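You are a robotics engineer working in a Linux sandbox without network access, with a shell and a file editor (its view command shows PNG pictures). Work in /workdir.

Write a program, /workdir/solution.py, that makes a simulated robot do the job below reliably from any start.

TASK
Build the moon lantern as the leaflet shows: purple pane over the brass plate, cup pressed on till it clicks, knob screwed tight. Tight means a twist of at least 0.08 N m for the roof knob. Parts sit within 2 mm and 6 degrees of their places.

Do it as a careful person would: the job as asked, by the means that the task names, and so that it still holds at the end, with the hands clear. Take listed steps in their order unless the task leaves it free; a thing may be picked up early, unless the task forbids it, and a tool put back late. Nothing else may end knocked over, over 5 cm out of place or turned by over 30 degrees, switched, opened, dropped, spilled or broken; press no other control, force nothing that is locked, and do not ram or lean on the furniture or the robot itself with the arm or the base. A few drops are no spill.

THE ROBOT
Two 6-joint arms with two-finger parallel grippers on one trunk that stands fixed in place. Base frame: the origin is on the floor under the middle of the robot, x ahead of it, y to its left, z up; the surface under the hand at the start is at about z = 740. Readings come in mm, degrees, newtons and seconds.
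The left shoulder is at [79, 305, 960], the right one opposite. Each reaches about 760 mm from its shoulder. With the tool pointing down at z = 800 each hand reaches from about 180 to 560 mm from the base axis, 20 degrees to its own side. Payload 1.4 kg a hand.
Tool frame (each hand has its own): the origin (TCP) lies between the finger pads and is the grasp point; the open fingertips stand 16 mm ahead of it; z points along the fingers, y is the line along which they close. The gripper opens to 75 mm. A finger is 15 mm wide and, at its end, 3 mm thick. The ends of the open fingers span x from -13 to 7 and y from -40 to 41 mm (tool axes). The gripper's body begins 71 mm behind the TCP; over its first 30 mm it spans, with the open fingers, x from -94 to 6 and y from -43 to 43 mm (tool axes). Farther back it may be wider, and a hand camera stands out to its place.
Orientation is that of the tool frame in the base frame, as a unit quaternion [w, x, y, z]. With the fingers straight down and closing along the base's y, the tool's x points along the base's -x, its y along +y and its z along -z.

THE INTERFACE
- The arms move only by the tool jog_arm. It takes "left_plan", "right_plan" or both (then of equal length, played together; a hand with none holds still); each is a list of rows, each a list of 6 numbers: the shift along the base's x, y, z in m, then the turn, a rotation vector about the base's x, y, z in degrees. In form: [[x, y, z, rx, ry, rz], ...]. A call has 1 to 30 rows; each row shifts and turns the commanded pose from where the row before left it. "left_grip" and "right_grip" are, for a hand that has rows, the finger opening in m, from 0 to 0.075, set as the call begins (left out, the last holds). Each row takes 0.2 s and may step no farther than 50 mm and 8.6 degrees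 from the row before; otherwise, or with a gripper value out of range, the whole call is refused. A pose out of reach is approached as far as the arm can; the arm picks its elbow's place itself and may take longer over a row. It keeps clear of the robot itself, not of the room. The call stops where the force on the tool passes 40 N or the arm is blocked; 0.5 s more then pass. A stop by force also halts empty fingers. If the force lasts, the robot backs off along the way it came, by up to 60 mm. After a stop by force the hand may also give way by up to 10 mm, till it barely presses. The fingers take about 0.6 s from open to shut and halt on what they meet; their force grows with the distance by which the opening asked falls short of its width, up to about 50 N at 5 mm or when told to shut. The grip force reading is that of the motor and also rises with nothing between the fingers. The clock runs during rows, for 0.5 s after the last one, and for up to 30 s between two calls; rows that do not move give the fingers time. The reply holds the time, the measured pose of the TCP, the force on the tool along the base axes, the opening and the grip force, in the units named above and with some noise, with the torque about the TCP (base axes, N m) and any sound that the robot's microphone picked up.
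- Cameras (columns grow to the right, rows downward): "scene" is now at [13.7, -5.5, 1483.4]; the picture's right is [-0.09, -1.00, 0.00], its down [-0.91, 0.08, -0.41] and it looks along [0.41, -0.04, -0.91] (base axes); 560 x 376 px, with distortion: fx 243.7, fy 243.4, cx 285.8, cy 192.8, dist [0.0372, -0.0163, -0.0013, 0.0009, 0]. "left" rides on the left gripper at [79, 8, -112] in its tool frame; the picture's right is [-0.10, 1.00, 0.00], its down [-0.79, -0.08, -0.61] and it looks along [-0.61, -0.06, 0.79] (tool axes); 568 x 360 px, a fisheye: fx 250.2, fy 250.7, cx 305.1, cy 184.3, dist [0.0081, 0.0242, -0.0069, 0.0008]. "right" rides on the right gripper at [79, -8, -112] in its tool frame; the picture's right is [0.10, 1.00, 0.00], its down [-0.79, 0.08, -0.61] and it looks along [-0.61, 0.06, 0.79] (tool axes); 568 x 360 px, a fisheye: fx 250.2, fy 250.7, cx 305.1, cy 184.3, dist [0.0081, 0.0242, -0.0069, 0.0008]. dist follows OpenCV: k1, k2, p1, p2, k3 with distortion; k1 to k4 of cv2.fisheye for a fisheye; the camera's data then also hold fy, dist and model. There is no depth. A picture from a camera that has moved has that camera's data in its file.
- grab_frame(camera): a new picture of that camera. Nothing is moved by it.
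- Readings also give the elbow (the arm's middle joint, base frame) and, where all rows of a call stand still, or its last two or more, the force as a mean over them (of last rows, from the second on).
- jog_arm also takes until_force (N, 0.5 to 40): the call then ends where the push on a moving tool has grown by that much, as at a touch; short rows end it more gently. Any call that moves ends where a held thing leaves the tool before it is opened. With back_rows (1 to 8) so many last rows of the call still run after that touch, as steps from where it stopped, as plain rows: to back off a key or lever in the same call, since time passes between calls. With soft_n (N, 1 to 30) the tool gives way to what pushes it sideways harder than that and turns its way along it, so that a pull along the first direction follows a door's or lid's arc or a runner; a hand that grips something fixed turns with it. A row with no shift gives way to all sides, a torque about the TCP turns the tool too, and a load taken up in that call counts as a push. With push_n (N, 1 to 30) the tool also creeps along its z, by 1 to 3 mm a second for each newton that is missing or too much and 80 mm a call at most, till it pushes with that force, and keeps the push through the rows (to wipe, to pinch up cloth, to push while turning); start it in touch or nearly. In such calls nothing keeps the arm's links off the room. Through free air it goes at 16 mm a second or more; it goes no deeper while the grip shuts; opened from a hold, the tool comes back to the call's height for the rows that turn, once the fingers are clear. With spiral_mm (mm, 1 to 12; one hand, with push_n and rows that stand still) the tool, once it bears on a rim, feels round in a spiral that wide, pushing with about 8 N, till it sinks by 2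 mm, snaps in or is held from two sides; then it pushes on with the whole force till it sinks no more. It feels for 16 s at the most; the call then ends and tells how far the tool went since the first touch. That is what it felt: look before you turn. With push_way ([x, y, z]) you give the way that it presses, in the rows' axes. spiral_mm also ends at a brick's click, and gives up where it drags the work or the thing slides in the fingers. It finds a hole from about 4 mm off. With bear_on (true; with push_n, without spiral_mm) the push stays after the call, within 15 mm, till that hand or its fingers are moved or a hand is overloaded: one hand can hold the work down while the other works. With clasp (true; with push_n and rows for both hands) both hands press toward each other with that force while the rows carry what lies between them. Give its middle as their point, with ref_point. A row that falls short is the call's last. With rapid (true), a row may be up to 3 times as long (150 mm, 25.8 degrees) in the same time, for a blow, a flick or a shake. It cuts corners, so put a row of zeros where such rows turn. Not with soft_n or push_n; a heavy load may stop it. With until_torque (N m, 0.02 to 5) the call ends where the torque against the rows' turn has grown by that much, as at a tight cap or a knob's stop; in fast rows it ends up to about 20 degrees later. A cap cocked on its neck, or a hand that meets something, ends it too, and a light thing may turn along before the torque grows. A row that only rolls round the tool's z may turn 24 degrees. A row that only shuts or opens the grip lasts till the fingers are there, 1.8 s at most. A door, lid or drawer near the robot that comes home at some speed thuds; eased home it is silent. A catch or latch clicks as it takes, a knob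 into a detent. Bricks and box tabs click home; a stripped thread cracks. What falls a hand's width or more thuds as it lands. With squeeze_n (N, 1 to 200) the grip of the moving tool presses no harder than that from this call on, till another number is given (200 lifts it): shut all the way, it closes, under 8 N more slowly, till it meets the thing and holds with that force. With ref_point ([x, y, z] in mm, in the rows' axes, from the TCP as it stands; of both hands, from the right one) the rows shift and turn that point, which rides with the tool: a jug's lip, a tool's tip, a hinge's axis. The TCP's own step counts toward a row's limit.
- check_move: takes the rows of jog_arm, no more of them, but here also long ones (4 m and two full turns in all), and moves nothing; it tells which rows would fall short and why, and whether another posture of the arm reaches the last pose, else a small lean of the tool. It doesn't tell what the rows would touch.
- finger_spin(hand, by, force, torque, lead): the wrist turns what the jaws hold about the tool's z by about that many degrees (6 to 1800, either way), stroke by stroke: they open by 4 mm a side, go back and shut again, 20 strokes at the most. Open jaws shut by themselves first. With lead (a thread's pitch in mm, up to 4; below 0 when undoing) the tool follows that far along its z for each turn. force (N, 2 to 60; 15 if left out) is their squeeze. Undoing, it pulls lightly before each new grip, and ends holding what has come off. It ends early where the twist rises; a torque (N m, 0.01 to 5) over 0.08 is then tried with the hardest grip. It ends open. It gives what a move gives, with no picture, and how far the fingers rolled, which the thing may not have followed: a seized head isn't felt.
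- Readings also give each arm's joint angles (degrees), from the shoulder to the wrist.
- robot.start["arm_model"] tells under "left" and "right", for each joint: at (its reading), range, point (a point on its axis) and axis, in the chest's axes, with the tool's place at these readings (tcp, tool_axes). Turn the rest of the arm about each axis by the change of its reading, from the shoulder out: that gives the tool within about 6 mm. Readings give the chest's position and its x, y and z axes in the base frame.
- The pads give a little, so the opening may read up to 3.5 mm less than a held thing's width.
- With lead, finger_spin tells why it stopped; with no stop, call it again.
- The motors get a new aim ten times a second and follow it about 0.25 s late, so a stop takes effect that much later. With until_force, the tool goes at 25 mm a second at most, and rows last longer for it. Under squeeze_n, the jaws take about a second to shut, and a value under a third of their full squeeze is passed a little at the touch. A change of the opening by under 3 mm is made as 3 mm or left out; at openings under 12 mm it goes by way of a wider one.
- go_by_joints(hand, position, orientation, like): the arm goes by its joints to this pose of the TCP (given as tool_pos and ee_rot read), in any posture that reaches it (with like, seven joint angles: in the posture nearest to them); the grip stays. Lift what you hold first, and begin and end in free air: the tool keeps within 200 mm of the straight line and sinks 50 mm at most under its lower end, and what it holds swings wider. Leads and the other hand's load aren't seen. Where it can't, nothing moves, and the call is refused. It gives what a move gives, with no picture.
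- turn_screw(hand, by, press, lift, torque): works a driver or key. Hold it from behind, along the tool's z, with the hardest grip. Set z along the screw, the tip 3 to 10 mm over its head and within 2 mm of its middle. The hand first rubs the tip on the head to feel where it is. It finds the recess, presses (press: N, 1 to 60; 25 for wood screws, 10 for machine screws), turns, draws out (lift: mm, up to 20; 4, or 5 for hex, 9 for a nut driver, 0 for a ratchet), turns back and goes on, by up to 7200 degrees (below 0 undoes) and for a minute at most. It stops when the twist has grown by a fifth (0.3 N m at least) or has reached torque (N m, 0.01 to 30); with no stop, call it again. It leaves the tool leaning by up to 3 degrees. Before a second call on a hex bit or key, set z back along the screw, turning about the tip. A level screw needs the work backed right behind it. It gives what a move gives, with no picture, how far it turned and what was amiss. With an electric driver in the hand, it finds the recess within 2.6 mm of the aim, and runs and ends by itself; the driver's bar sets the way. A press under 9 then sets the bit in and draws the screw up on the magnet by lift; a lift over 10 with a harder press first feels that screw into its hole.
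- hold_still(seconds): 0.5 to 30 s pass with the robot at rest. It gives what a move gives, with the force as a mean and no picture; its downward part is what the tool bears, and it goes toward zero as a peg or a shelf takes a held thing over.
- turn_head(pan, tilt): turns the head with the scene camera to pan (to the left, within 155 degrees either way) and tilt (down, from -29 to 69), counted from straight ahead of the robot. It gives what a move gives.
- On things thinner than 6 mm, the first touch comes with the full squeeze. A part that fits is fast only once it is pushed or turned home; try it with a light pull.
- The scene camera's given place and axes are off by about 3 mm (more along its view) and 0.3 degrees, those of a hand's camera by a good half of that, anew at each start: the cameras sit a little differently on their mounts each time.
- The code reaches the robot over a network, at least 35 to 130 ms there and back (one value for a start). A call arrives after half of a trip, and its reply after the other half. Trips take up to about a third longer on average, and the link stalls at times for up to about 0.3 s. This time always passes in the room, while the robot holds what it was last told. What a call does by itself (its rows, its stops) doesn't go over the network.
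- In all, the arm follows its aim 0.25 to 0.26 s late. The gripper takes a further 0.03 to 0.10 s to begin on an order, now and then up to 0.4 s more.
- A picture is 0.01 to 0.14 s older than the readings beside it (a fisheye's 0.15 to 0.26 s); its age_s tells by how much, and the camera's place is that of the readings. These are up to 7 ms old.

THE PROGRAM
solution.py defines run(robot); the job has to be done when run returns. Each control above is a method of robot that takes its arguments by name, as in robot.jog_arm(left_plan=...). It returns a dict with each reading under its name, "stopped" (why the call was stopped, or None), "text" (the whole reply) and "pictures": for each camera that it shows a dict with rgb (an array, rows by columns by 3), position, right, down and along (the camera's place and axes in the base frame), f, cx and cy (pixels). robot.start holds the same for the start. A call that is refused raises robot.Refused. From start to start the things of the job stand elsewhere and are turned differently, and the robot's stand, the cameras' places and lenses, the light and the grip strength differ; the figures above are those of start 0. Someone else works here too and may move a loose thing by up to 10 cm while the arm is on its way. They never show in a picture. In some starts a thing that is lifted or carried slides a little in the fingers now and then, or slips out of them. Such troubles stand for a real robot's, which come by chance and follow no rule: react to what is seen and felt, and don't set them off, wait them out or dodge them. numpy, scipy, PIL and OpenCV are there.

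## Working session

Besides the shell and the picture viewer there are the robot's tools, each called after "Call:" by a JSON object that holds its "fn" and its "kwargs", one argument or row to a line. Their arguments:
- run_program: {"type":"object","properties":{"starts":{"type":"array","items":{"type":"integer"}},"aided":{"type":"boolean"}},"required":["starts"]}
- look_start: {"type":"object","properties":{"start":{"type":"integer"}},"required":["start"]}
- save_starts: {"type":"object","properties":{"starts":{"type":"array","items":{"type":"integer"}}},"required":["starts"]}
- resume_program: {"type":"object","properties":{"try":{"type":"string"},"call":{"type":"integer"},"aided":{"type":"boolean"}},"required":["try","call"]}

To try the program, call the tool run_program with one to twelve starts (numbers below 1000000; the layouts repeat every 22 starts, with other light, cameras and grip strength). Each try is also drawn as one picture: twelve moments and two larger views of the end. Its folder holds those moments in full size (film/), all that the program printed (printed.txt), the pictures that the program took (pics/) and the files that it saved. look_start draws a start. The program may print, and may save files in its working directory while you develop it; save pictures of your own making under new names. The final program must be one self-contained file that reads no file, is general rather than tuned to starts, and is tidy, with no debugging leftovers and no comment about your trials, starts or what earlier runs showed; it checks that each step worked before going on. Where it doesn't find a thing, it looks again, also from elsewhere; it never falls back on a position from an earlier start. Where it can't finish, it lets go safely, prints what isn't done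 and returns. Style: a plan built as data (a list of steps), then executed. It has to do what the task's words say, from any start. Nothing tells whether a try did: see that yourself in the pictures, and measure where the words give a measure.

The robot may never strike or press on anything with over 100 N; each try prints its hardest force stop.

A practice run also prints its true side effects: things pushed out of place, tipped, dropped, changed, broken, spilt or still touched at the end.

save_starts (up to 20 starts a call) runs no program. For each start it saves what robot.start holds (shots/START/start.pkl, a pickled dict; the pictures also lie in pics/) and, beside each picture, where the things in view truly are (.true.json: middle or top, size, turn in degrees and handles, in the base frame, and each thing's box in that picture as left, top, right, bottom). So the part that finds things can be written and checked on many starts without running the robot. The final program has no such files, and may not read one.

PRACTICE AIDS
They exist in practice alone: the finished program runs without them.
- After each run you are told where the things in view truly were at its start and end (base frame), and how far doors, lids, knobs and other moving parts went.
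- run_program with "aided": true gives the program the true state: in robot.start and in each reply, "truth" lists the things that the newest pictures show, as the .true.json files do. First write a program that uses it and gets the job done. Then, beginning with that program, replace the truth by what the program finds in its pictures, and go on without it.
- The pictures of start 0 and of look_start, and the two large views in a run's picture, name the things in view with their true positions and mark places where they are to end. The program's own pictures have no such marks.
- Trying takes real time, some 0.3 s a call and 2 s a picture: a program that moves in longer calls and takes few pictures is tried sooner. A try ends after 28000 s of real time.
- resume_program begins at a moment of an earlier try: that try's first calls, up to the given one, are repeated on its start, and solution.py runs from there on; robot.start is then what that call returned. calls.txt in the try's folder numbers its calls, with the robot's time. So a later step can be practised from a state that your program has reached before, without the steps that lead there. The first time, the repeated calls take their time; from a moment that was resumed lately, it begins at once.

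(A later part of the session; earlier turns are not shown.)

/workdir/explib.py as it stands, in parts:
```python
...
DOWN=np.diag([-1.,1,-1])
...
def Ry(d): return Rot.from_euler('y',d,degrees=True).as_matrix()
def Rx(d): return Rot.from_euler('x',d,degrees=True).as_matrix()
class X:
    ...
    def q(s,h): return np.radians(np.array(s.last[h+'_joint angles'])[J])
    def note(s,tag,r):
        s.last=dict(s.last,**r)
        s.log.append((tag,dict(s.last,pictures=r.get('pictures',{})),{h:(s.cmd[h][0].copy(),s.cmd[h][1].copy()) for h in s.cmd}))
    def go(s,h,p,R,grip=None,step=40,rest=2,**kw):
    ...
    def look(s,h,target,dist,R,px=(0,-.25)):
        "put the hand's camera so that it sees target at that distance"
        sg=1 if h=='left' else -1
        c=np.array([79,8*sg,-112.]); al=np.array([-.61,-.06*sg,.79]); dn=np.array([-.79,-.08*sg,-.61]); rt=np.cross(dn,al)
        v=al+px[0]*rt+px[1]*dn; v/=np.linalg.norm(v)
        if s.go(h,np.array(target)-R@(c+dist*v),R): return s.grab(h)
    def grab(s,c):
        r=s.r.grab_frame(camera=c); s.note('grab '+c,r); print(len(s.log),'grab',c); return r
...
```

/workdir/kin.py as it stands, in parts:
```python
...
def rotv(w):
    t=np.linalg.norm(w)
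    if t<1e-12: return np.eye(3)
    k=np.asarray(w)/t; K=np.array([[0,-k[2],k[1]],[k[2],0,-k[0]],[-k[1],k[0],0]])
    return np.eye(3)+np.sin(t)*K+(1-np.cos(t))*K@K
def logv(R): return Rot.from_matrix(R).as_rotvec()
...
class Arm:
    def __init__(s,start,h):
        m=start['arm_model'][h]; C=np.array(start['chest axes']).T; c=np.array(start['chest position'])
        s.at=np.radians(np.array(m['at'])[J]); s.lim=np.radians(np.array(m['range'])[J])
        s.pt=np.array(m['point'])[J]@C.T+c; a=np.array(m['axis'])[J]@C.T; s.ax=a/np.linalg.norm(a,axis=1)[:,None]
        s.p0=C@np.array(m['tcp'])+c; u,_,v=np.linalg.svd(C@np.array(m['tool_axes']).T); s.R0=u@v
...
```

View /workdir/v/a.png

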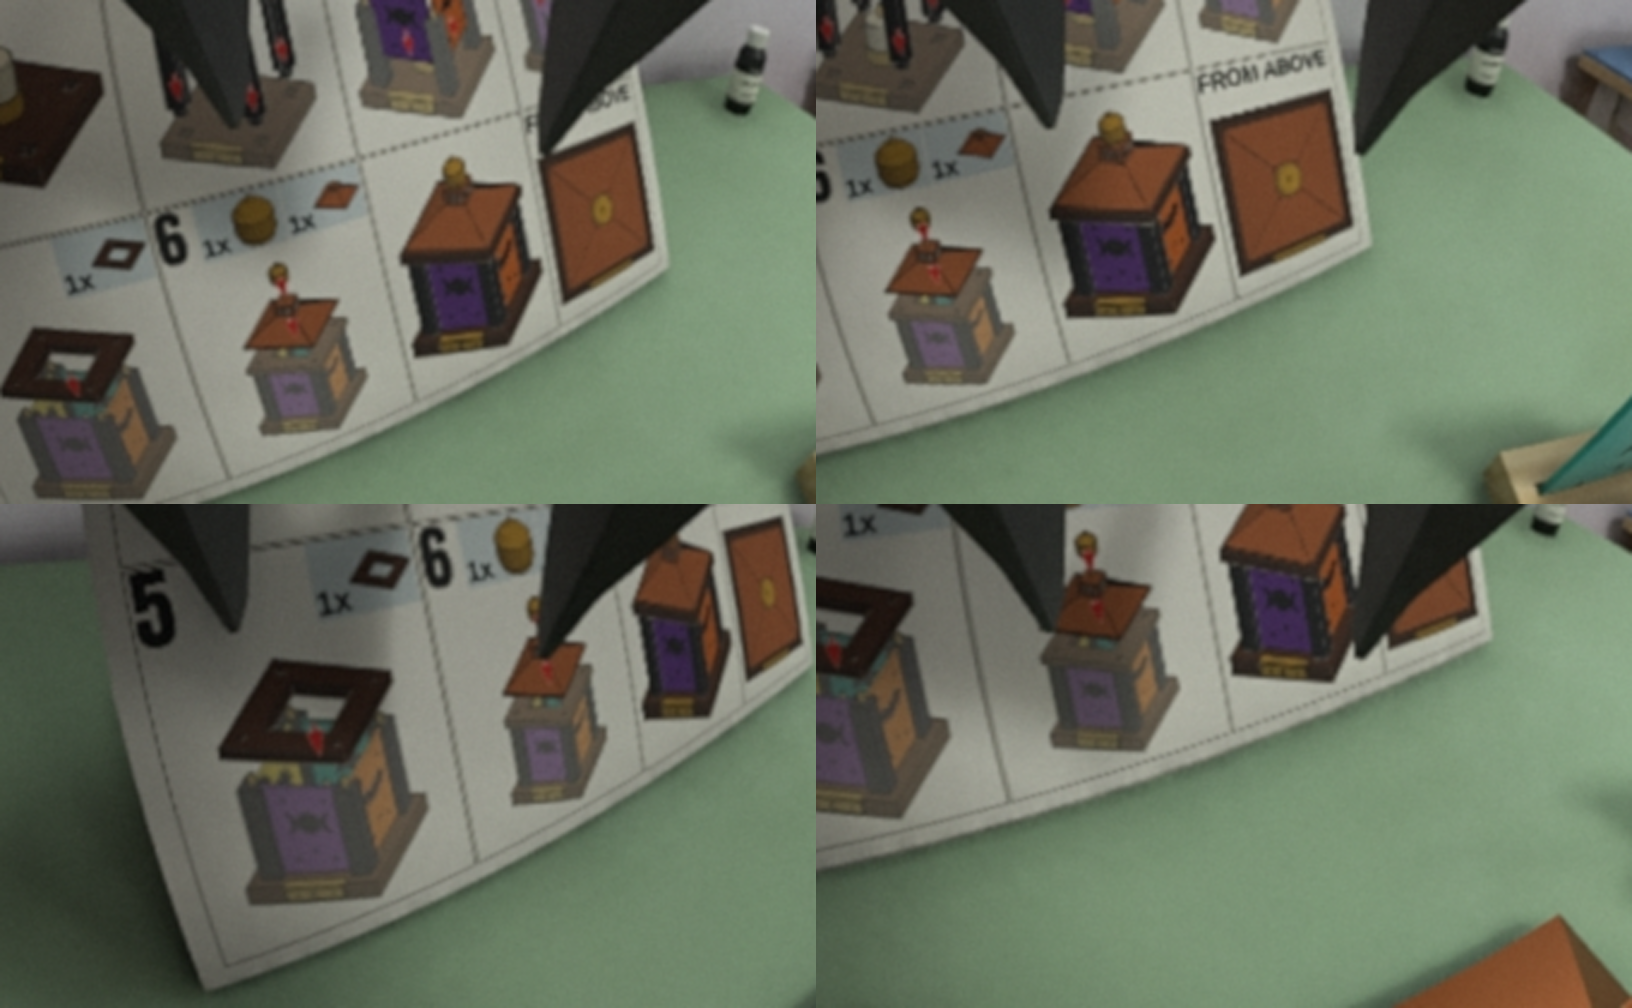

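```bash
cd /workdir; cat > vis0.py <<'E'
import numpy as np, cv2, pickle
from kin import *
from scipy.optimize import least_squares
def T(R=None,p=None):
    M=np.eye(4)
    if R is not None: M[:3,:3]=R
    if p is not None: M[:3,3]=p
    return M
def Rz(d): return rotv([0,0,np.radians(d)])
def q2R(q): return Rot.from_quat([q[1],q[2],q[3],q[0]]).as_matrix()
def ap(M,P): return np.asarray(P,float)@M[:3,:3].T+M[:3,3]
inv=np.linalg.inv
class Pic:
    def __init__(s,d):
        s.rgb=d['rgb']; s.f=np.array([d['f'],d.get('fy',d['f'])]); s.c=np.array([d['cx'],d['cy']]); s.k=np.array(d['dist']); s.fish=d['model']=='fisheye'
        u,_,v=np.linalg.svd(np.array([d['right'],d['down'],d['along']]).T); s.T=T(u@v,d['position'])
        s.im=s.rgb.astype(np.float32)
    def proj(s,P):
        r=np.hypot(P[...,0],P[...,1])+1e-9; k=s.k
        if s.fish:
            t=np.arctan2(r,P[...,2]); t2=t*t
            return P[...,:2]*(t*(1+t2*(k[0]+t2*(k[1]+t2*(k[2]+t2*k[3]))))/r)[...,None]*s.f+s.c
        x=P[...,0]/P[...,2];y=P[...,1]/P[...,2];r2=x*x+y*y;g=1+r2*(k[0]+r2*(k[1]+r2*k[4]))
        return np.stack([x*g+2*k[2]*x*y+k[3]*(r2+2*x*x),y*g+k[2]*(r2+2*y*y)+2*k[3]*x*y],-1)*s.f+s.c
    def ray(s,uv):
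        uv=np.asarray(uv,float).reshape(-1,1,2); K=np.array([[s.f[0],0,s.c[0]],[0,s.f[1],s.c[1]],[0,0,1]])
        x=(cv2.fisheye.undistortPoints(uv,K,s.k) if s.fish else cv2.undistortPoints(uv,K,s.k))[:,0]
        x=np.c_[x,np.ones(len(x))]; return x/np.linalg.norm(x,axis=1)[:,None]
    def at(s,uv,im=None):
        uv=uv.astype(np.float32); return cv2.remap(s.im if im is None else im,uv[...,0],uv[...,1],cv2.INTER_CUBIC)
def loop(P):
    P=np.array(P,float); return [(P[i],P[(i+1)%len(P)]) for i in range(len(P))]
def sq(a,z,c=(0,0),b=None):
    b=a if b is None else b
    return [[c[0]+i*a/2,c[1]+j*b/2,z] for i,j in((1,1),(-1,1),(-1,-1),(1,-1))]
def samples(E,step=3):
    P=[];D=[]
    for a,b in E:
        L=np.linalg.norm(b-a); n=max(1,int(L/step)); t=(np.arange(n)+.5)/n
        t=t[(t*L>1.5)&((1-t)*L>1.5)] if L>5 else t
        P+=list(a+t[:,None]*(b-a)); D+=[(b-a)/L]*len(t)
    return np.array(P),np.array(D)
def search(pic,M,P,D,rad):
    u=pic.proj(ap(M,P)); t=pic.proj(ap(M,P+.1*D))-u; t/=np.linalg.norm(t,axis=1)[:,None]; n=t[:,::-1]*[1,-1]
    o=np.arange(-rad-1,rad+1.01,.5)
    pr=sum(pic.at(u[:,None]+o[None,:,None]*n[:,None]+k*t[:,None]) for k in(-1,0,1))/3
    g=np.linalg.norm(pr[:,2:]-pr[:,:-2],axis=2); o=o[1:-1]
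    i=1+np.argmax((g*np.exp(-.5*(o/rad)**2))[:,1:-1],1); r=np.arange(len(i)); a,b,c=g[r,i-1],g[r,i],g[r,i+1]
    d=o[i]+.25*np.clip((a-c)/np.minimum(a-2*b+c,-1e-6),-2,2)
    ok=(u>3).all(1)&(u<np.array(pic.rgb.shape[1::-1])-4).all(1)&(b>4)&(b>=a)&(b>=c)
    return u+d[:,None]*n,n,ok,b
def fit6(pic,M,P,D,rads=(8,5,3,2,2),mask=None):
    for rad in rads:
        m,n,ok,b=search(pic,M,P,D,rad)
        if mask is not None: ok&=pic.at(m[None],mask)[0]<.5
        f=lambda x:((pic.proj(ap(M@T(rotv(x[3:]/100),x[:3]),P[ok]))-m[ok])*n[ok]).sum(1)
        r=least_squares(f,np.zeros(6),loss='cauchy',f_scale=rad/6); x=r.x; M=M@T(rotv(x[3:]/100),x[:3])
    return M,np.median(np.abs(r.fun)),(np.abs(r.fun)<.5).sum()/len(P)
def coarse(pic,M,P,D,mask=None,rng=40):
    im=cv2.GaussianBlur(pic.im,(0,0),1.2); gx=cv2.Sobel(im,-1,1,0)/8; gy=cv2.Sobel(im,-1,0,1)/8
    if mask is not None: gx*=1-mask[...,None]; gy*=1-mask[...,None]
    best=(-1,)
    for roll in (-4,-2,0,2,4):
      Pc=ap(M,P); ax=Pc.mean(0)/np.linalg.norm(Pc.mean(0)); M0=T(rotv(ax*np.radians(roll)))@M
      for a in np.arange(-7,7.1,.6):
        for b in np.arange(-7,7.1,.6):
            M1=T(rotv(np.radians([a,b,0])))@M0; u=pic.proj(ap(M1,P[::3])); t=pic.proj(ap(M1,P[::3]+.1*D[::3]))-u; t/=np.linalg.norm(t,axis=1)[:,None]
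            g=np.linalg.norm(pic.at(u[None],gx)[0]*t[:,1:]-pic.at(u[None],gy)[0]*t[:,:1],axis=1); sc=np.minimum(g,20).sum()
            if sc>best[0]: best=(sc,M1)
    return best[1]
def rect(pic,M,z,half=80,s=6):
    g=np.arange(-half,half,1/s); X,Y=np.meshgrid(g,-g)
    return np.clip(pic.at(pic.proj(ap(M,np.stack([X,Y,X*0+z],-1)))),0,255).astype(np.uint8)
def gridded(im,half,s,step=10):
    im=im.copy()
    for v in range(-half//step*step,half+1,step):
        k=int((v+half)*s); im[k:k+1,:12]=255; im[:12,k:k+1]=255; cv2.putText(im,str(v),(k-8,24),0,.35,(255,255,0))
        for w in range(-half//step*step,half+1,step): cv2.circle(im,(k,int((w+half)*s)),1,(0,255,255),-1)
    return im
def save(n,im): cv2.imwrite('v/'+n+'.png',np.ascontiguousarray(im[...,::-1]))
E
cat > a1.py <<'E'
from vis0 import *
log=pickle.load(open('runs/004_start0/log.pkl','rb'))
G={h:[(Pic(r['pictures'][h]),r) for t,r,c in log if t=='grab '+h] for h in('left','right')}
masks={}
for h in G:
    mx=np.percentile([p.im.max(2) for p,r in G[h]],90,axis=0); masks[h]=cv2.dilate((mx<95).astype(np.float32),np.ones((7,7)))
W=T(Rz(65),[391,-50,760]); P,D=samples(loop(sq(132,0))+sum([loop(sq(12,0,(47*i,47*j))) for i in(1,-1) for j in(1,-1)],[]))
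P1,D1=samples(loop(sq(132,0)))
out=[];ims=[]
for h in G:
    for p,r in G[h][:14]:
        M=coarse(p,inv(p.T)@W,P,D,masks[h]); M,e,fr=fit6(p,M,P1,D1,mask=masks[h])
        E=inv(p.T)@W@inv(M); C=W@inv(M)
        print(h,round(e,2),round(fr,2),'cam err',np.round(C[:3,3]-p.T[:3,3],1),np.round(np.degrees(logv(C[:3,:3]@p.T[:3,:3].T)),1))
        out.append((h,M)); ims.append(rect(p,M,0,75,5))
pickle.dump((out,masks),open('a1.pkl','wb'))
save('a',np.hstack([gridded(np.median(ims,0).astype(np.uint8),75,5),gridded(ims[1],75,5)]))
E
python3 a1.py
```

```text
left 0.18 0.49 cam err [  6.5 -20.4  -4.8] [ 2.4 -0.   1.7]
left 0.2 0.61 cam err [ 5.8 -7.9 -1.7] [0.1 1.2 1.4]
left 0.09 0.62 cam err [  0.4   6.7 -11.7] [-2.9  0.3  1.9]
left 0.15 0.56 cam err [-3.2  1.7 -3.8] [-0.7 -0.2  1.7]
left 0.16 0.54 cam err [-2.   5.  -5.9] [-1.3  0.7  1.6]
left 0.09 0.48 cam err [-5.4 -2.2 -0.6] [-0.6 -0.2  1.3]
left 0.4 0.27 cam err [-35.6 -41.9 -29.6] [ 5.3 -0.1  7.8]
left 0.15 0.43 cam err [  8.    0.4 -12. ] [-1.5  0.7  1.1]
left 0.13 0.46 cam err [-15.1   2.6 -11.5] [-2.7 -4.1  1.1]
right 0.12 0.71 cam err [  8.6 -14.3  -1. ] [ 0.2  1.7 -0. ]
right 0.09 0.82 cam err [8.2 2.5 4. ] [-2.8  2.5 -0.9]
right 0.13 0.76 cam err [14.5  4.4  1.5] [-2.9  3.4 -0.5]
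right 0.08 0.67 cam err [-0.5 -4.5 -1.8] [-1.8  1.1 -1.3]
right 0.11 0.67 cam err [ 5.7 -4.3 -5.8] [-1.8  2.7 -0.9]
right 0.1 0.65 cam err [ 8.  -8.3 -3.6] [-0.9  2.7  0.5]
right 0.09 0.64 cam err [ 2.9 -4.7 -7.1] [-0.9  1.6 -0.5]
right 0.11 0.65 cam err [20.7 18.6  9. ] [-4.3  4.2  0.1]
right 0.08 0.73 cam err [ 4.8 -5.3 -0.1] [-1.2  0.7 -0.1]
right 0.1 0.7 cam err [ 15.7 -12.7   2. ] [-0.6  3.5 -0.1]
right 0.11 0.79 cam err [25.7  5.2 -7.2] [-4.4  5.4 -0.8]
right 0.13 0.74 cam err [20.7 -8.1 -4. ] [-1.9  4.6 -0.8]
right 0.09 0.8 cam err [ 9.8 11.5  4.4] [-3.8  2.2 -1.2]
right 0.08 0.85 cam err [10.5  5.3  4.9] [-3.2  2.7 -0.8]
```

View /workdir/v/a.png

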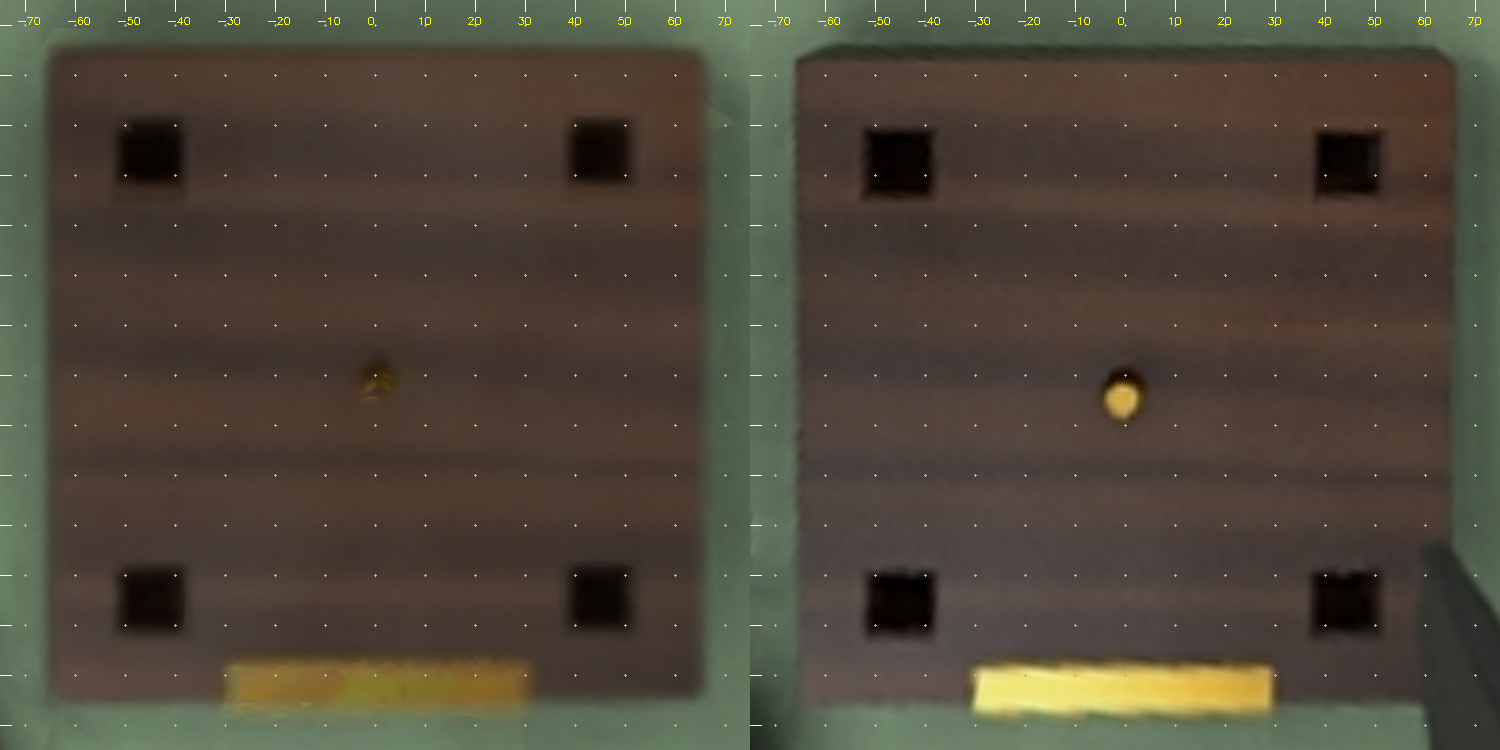

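```bash
cd /workdir; cat >> explib.py <<'E'
    def fine(s,h,p,R,n=2):
        for i in range(n):
            e=np.array(p)-s.last[h+'_tool_pos']; w=logv(R@q2R(s.last[h+'_ee_rot']).T)
            s.go(h,s.cmd[h][0]+e,rotv(w)@s.cmd[h][1],rest=0)
    def grip(s,h,w,**kw): return s.go(h,*s.cmd[h],grip=w,rest=4,**kw)
    def gj(s,h,p,R):
        q=Rot.from_matrix(R).as_quat()
        try: r=s.r.go_by_joints(hand=h,position=[float(v) for v in p],orientation=[q[3],q[0],q[1],q[2]])
        except s.r.Refused as e: print('refused',e); return
        s.cmd[h]=(np.array(p,float),R); s.note('gj',r); print('gj',r[h+'_tool_pos'],r[h+'_joint angles'],r['stopped'])
E
cat kin.py explib.py > solution.py; cat >> solution.py <<'E'
def run(robot):
    x=X(robot)
    try: main(x)
    finally: x.save()
def show(x,h,p,yaw,name,depth,w=75,views=(0,1,2)):
    o='left' if h=='right' else 'right'; sg=1 if h=='left' else -1
    R=Rz(yaw)@DOWN; p=np.array(p,float); up=np.r_[p[:2],930]
    print('=====',name)
    x.go(h,up,R,grip=w); x.go(h,p+[0,0,45],R); x.fine(h,p+[0,0,45],R); x.grab(h); x.go(h,x.cmd[h][0]-[0,0,42],R,step=10); x.fine(h,p,R); x.grab(h)
    c=x.cmd[h]; x.grip(h,0,squeeze_n=30); x.grab(h); x.go(h,up,R,step=20); x.grab(h)
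    hp=np.array([370,sg*(depth+10),980.]); Rh=Rx(-sg*70)@Rz(-sg*0)@DOWN
    x.go(h,[350,sg*200,980],DOWN); x.go(h,hp,Rh)
    tg=hp+Rh[:,2]*depth
    x.go(o,[330,-sg*260,980],DOWN)
    x.look(o,tg,215,Rx(sg*50)@Rz(0)@DOWN,px=(0,-.15))
    x.look(o,tg,200,Rx(sg*85)@Ry(20)@DOWN,px=(0,-.15))
    x.go(o,[330,-sg*260,980],DOWN)
    x.go(h,[350,sg*200,980],DOWN); x.go(h,up,R); x.go(h,c[0]+[0,0,25],R); x.fine(h,p+[0,0,22],R); x.go(h,x.cmd[h][0]-[0,0,21],R,step=5)
    x.grip(h,w); x.go(h,up,R,step=20); x.go(h,[330,sg*260,980],DOWN)
def main(x):
    x.go('right',[330,-260,980],DOWN)
    show(x,'left',[428,72,757],-7,'knob',10,50)
    show(x,'right',[250,-261,758],2,'cup',10)
    show(x,'right',[402,-220,796],4,'roof',50)
    show(x,'left',[309,343,778],0,'candle',35)
    show(x,'left',[277+3.8,168+44,758],-5,'crown',10,60)
    show(x,'left',[444,329,845],-1,'post',90,50)
E
```

```text
(no output)
```

Call:
{"fn": "run_program", "kwargs": {
  "starts": [0],
  "aided": true
}}

```text
start 0: the program ran to its end; ended at 249 s after 169 calls; force stops 0; side effects: none; picture: runs/005_start0/film.png
truly, at the start (base frame, mm): lantern base middle [391.0, -50.0, 754.0], turned 65.0 degrees; battery candle middle [309.0, 343.0, 771.0], turned -12.0 degrees; grooved post middle [444.0, 329.0, 809.0], turned -91.0 degrees; grooved post middle [444.0, 269.0, 809.0], turned -1.0 degrees; grooved post middle [443.0, 209.0, 809.0], turned -91.0 degrees; grooved post middle [442.0, 149.0, 809.0], turned -1.0 degrees; lantern pane middle [384.0, -394.0, 797.0], turned -105.0 degrees; lantern pane middle [276.0, -365.0, 797.0], turned -105.0 degrees; lantern pane middle [438.0, -409.0, 797.0], turned -105.0 degrees; lantern pane middle [330.0, -380.0, 797.0],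 turned -105.0 degrees; lantern crown middle [277.0, 168.0, 746.0], turned -95.0 degrees; lantern roof middle [402.0, -220.0, 773.0], turned -86.0 degrees; candle cup middle [250.0, -261.0, 750.0], turned 2.0 degrees; roof knob middle [428.0, 72.0, 754.0], turned 83.0 degrees; pane holder middle [359.0, -388.0, 752.0], turned -105.0 degrees; post holder middle [443.0, 239.0, 750.0], turned -91.0 degrees
truly, at the end (base frame, mm): lantern base middle [391.0, -50.0, 754.0], turned 65.0 degrees; battery candle middle [314.0, 344.0, 771.0], turned -13.0 degrees; grooved post middle [383.0, 320.0, 762.0], turned -78.0 degrees; grooved post middle [443.0, 269.0, 809.0], turned 1.0 degrees; grooved post middle [443.0, 209.0, 809.0], turned -91.0 degrees; grooved post middle [442.0, 149.0, 809.0], turned -1.0 degrees; lantern pane middle [384.0, -394.0, 797.0], turned -105.0 degrees; lantern pane middle [276.0, -365.0, 797.0], turned -105.0 degrees; lantern pane middle [438.0, -409.0, 797.0], turned -105.0 degrees; lantern pane middle [330.0, -380.0, 797.0], turned -105.0 degrees; lantern crown middle [279.0, 167.0, 746.0], turned -94.0 degrees; lantern roof middle [407.0, -221.0, 773.0], turned -87.0 degrees; candle cup middle [256.0, -262.0, 750.0], turned 6.0 degrees; roof knob middle [421.0, 69.0, 754.0], turned 174.0 degrees; post holder middle [443.0, 239.0, 750.0], turned -91.0 degrees; pane holder middle [359.0, -388.0, 752.0], turned -105.0 degrees
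0.0 None []
===== post
143 left [444. 329. 930.] q-qc [ 0.6 -1.2  1.3 -0.2  0.2  1.4] F [-10.5, -2.1, -3.6] w 50.2 0.0 None []
144 left [444. 329. 890.] q-qc [ 0.6 -1.  -0.6  0.8  0.2  1.3] F [-0.5, -1.1, 1.7] w 50.2 0.1 None []
145 left [443. 334. 881.] q-qc [ 0.9 -1.3 -0.8  1.   0.4  1.8] F [-0.4, -0.3, 2.3] w 50.2 0.0 None []
146 left [442. 336. 878.] q-qc [ 1.  -1.5 -0.8  0.8  0.6  1.4] F [0.4, -1.0, 2.7] w 50.2 0.0 None []
147 grab left
148 left [442. 336. 836.] q-qc [ 0.6 -1.6 -0.5  0.7  0.1  0.5] F [-0.2, -1.7, 2.5] w 50.2 0.1 None []
149 left [441. 333. 833.] q-qc [ 0.3 -1.6  0.5 -0.5  0.2  0.1] F [-4.1, -0.3, 1.6] w 50.2 0.0 None []
150 left [442. 330. 837.] q-qc [ 0.2 -1.5  1.4 -1.1  0.3 -0.3] F [-9.9, -0.3, -0.6] w 50.2 0.0 None []
151 grab left
152 left [442. 330. 837.] q-qc [ 0.2 -1.5  1.4 -1.   0.1 -0.3] F [-7.2, -0.6, 0.0] w 19.5 26.2 None []
153 grab left
154 left [444. 329. 930.] q-qc [-0.   1.4  1.3 -1.2 -0.1 -0.3] F [0.8, 0.6, -2.5] w 19.5 26.4 None []
155 grab left
156 left [350 200 980] q-qc [-0.3  1.3 -1.7 -0.5 -0.3 -1. ] F [7.4, -1.3, 1.2] w 19.5 26.3 None []
157 left [370. 100. 980.] q-qc [ 0.4 -0.9 -0.9  0.7  1.9 -0.1] F [0.7, 0.8, 3.0] w 19.5 26.0 None []
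158 right [ 330 -260  980] q-qc [-0.2  0.8 -0.6 -0.4 -0.9  0.2] F [2.8, 1.2, 1.7] w 75.0 0.0 None []
159 right [344. -44. 996.] q-qc [-0.1 -0.9 -1.2  1.2  1.5 -0.4] F [1.0, -1.0, 3.4] w 75.0 0.1 None []
160 grab right
unreachable right [374.1861208  -49.42689406 953.38535208] 70
161 right [ 330 -260  980] q-qc [-0.2  1.5  1.1 -0.7 -1.   0.1] F [-0.2, 1.8, -4.0] w 75.0 0.1 None []
162 left [350 200 980] q-qc [ 0.  -0.3  1.6 -1.3 -0.6 -0.2] F [-3.7, 1.6, -3.6] w 19.5 26.3 None []
163 left [444. 329. 930.] q-qc [ 0.5 -1.   1.2 -0.2 -0.4  1.4] F [-10.8, -0.8, -2.5] w 19.5 26.5 None []
164 left [442. 330. 862.] q-qc [ 0.7 -0.8 -0.7  0.8 -0.4  1.3] F [1.0, -1.4, 1.9] w 19.5 26.3 None []
165 left [442. 336. 859.] q-qc [ 0.7 -1.1  0.2  0.3 -0.9  1.5] F [-6.1, -0.1, -0.6] w 19.5 26.7 None []
166 left [444. 338. 861.] q-qc [ 0.7 -1.3  0.9  0.  -1.   1. ] F [-7.2, -1.5, -0.4] w 19.5 26.1 None []
167 left [444. 338. 840.] q-qc [ 0.8 -1.3 -1.1  1.4 -0.1  0.8] F [0.4, -0.9, 5.1] w 19.5 26.3 None []
168 left [444. 338. 840.] q-qc [ 0.8 -1.4 -1.1  1.5 -0.1  0.8] F [0.2, 0.1, 1.2] w 50.4 0.1 None []
169 left [444. 329. 930.] q-qc [-0.   1.2  1.4 -0.9 -0.1 -0.2] F [-0.3, 0.9, -4.4] w 50.4 0.0 None []
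170 left [330 260 980] q-qc [ 0.   1.1 -1.6 -0.3 -0.2 -0.4] F [5.7, -1.1, 2.0] w 50.4 0.1 None []
```

```bash
cd /workdir; grep -A1 -B1 "grab" runs/005_start0/printed.txt | grep -o "w [0-9.]* [0-9.]*" | tr '\n' ';'; python3 - <<'E'
from vis0 import *
log=pickle.load(open('runs/005_start0/log.pkl','rb'))
G=[(t[5:],Pic(r['pictures'][t[5:]])) for t,r,c in log if t.startswith('grab')]
print([g[0] for g in G])
z=lambda im:cv2.resize(im,None,fx=2.6,fy=2.6,interpolation=cv2.INTER_CUBIC)
a=[z(G[i][1].rgb[50:250,205:405]) for i in range(4,len(G),5)]
save('a',np.vstack([np.hstack(a[:3]),np.hstack(a[3:6])]))
a=[z(G[i][1].rgb[50:250,205:405]) for i in range(2,len(G),5)]
save('b',np.vstack([np.hstack(a[:3]),np.hstack(a[3:6])]))
E
```

```text
w 50.0 0.0;w 50.0 0.0;w 50.0 0.1;w 34.4 28.9;w 34.4 28.6;w 34.4 28.2;w 75.0 0.0;w 75.0 0.1;w 75.0 0.1;w 75.0 0.0;w 43.5 29.7;w 43.5 30.0;w 43.5 30.2;w 50.4 0.0;w 75.0 0.1;w 75.0 0.0;w 75.0 0.0;w 27.7 28.7;w 27.7 29.2;w 27.7 29.8;w 50.4 0.1;w 75.0 0.1;w 75.0 0.0;w 75.0 0.1;w 35.7 28.2;w 35.7 27.9;w 35.7 28.0;w 75.0 0.0;w 59.6 0.0;w 59.6 0.0;w 59.6 0.1;w 29.4 28.7;w 29.4 29.1;w 29.4 28.9;w 75.0 0.0;w 50.2 0.0;w 50.2 0.1;w 50.2 0.0;w 19.5 26.2;w 19.5 26.4;w 19.5 26.3;w 75.0 0.1;['left', 'left', 'left', 'left', 'right', 'right', 'right', 'right', 'right', 'left', 'right', 'right', 'right', 'right', 'left', 'left', 'left', 'left', 'left', 'right', 'left', 'left', 'left', 'left', 'right', 'left', 'left', 'left', 'left', 'right']
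```

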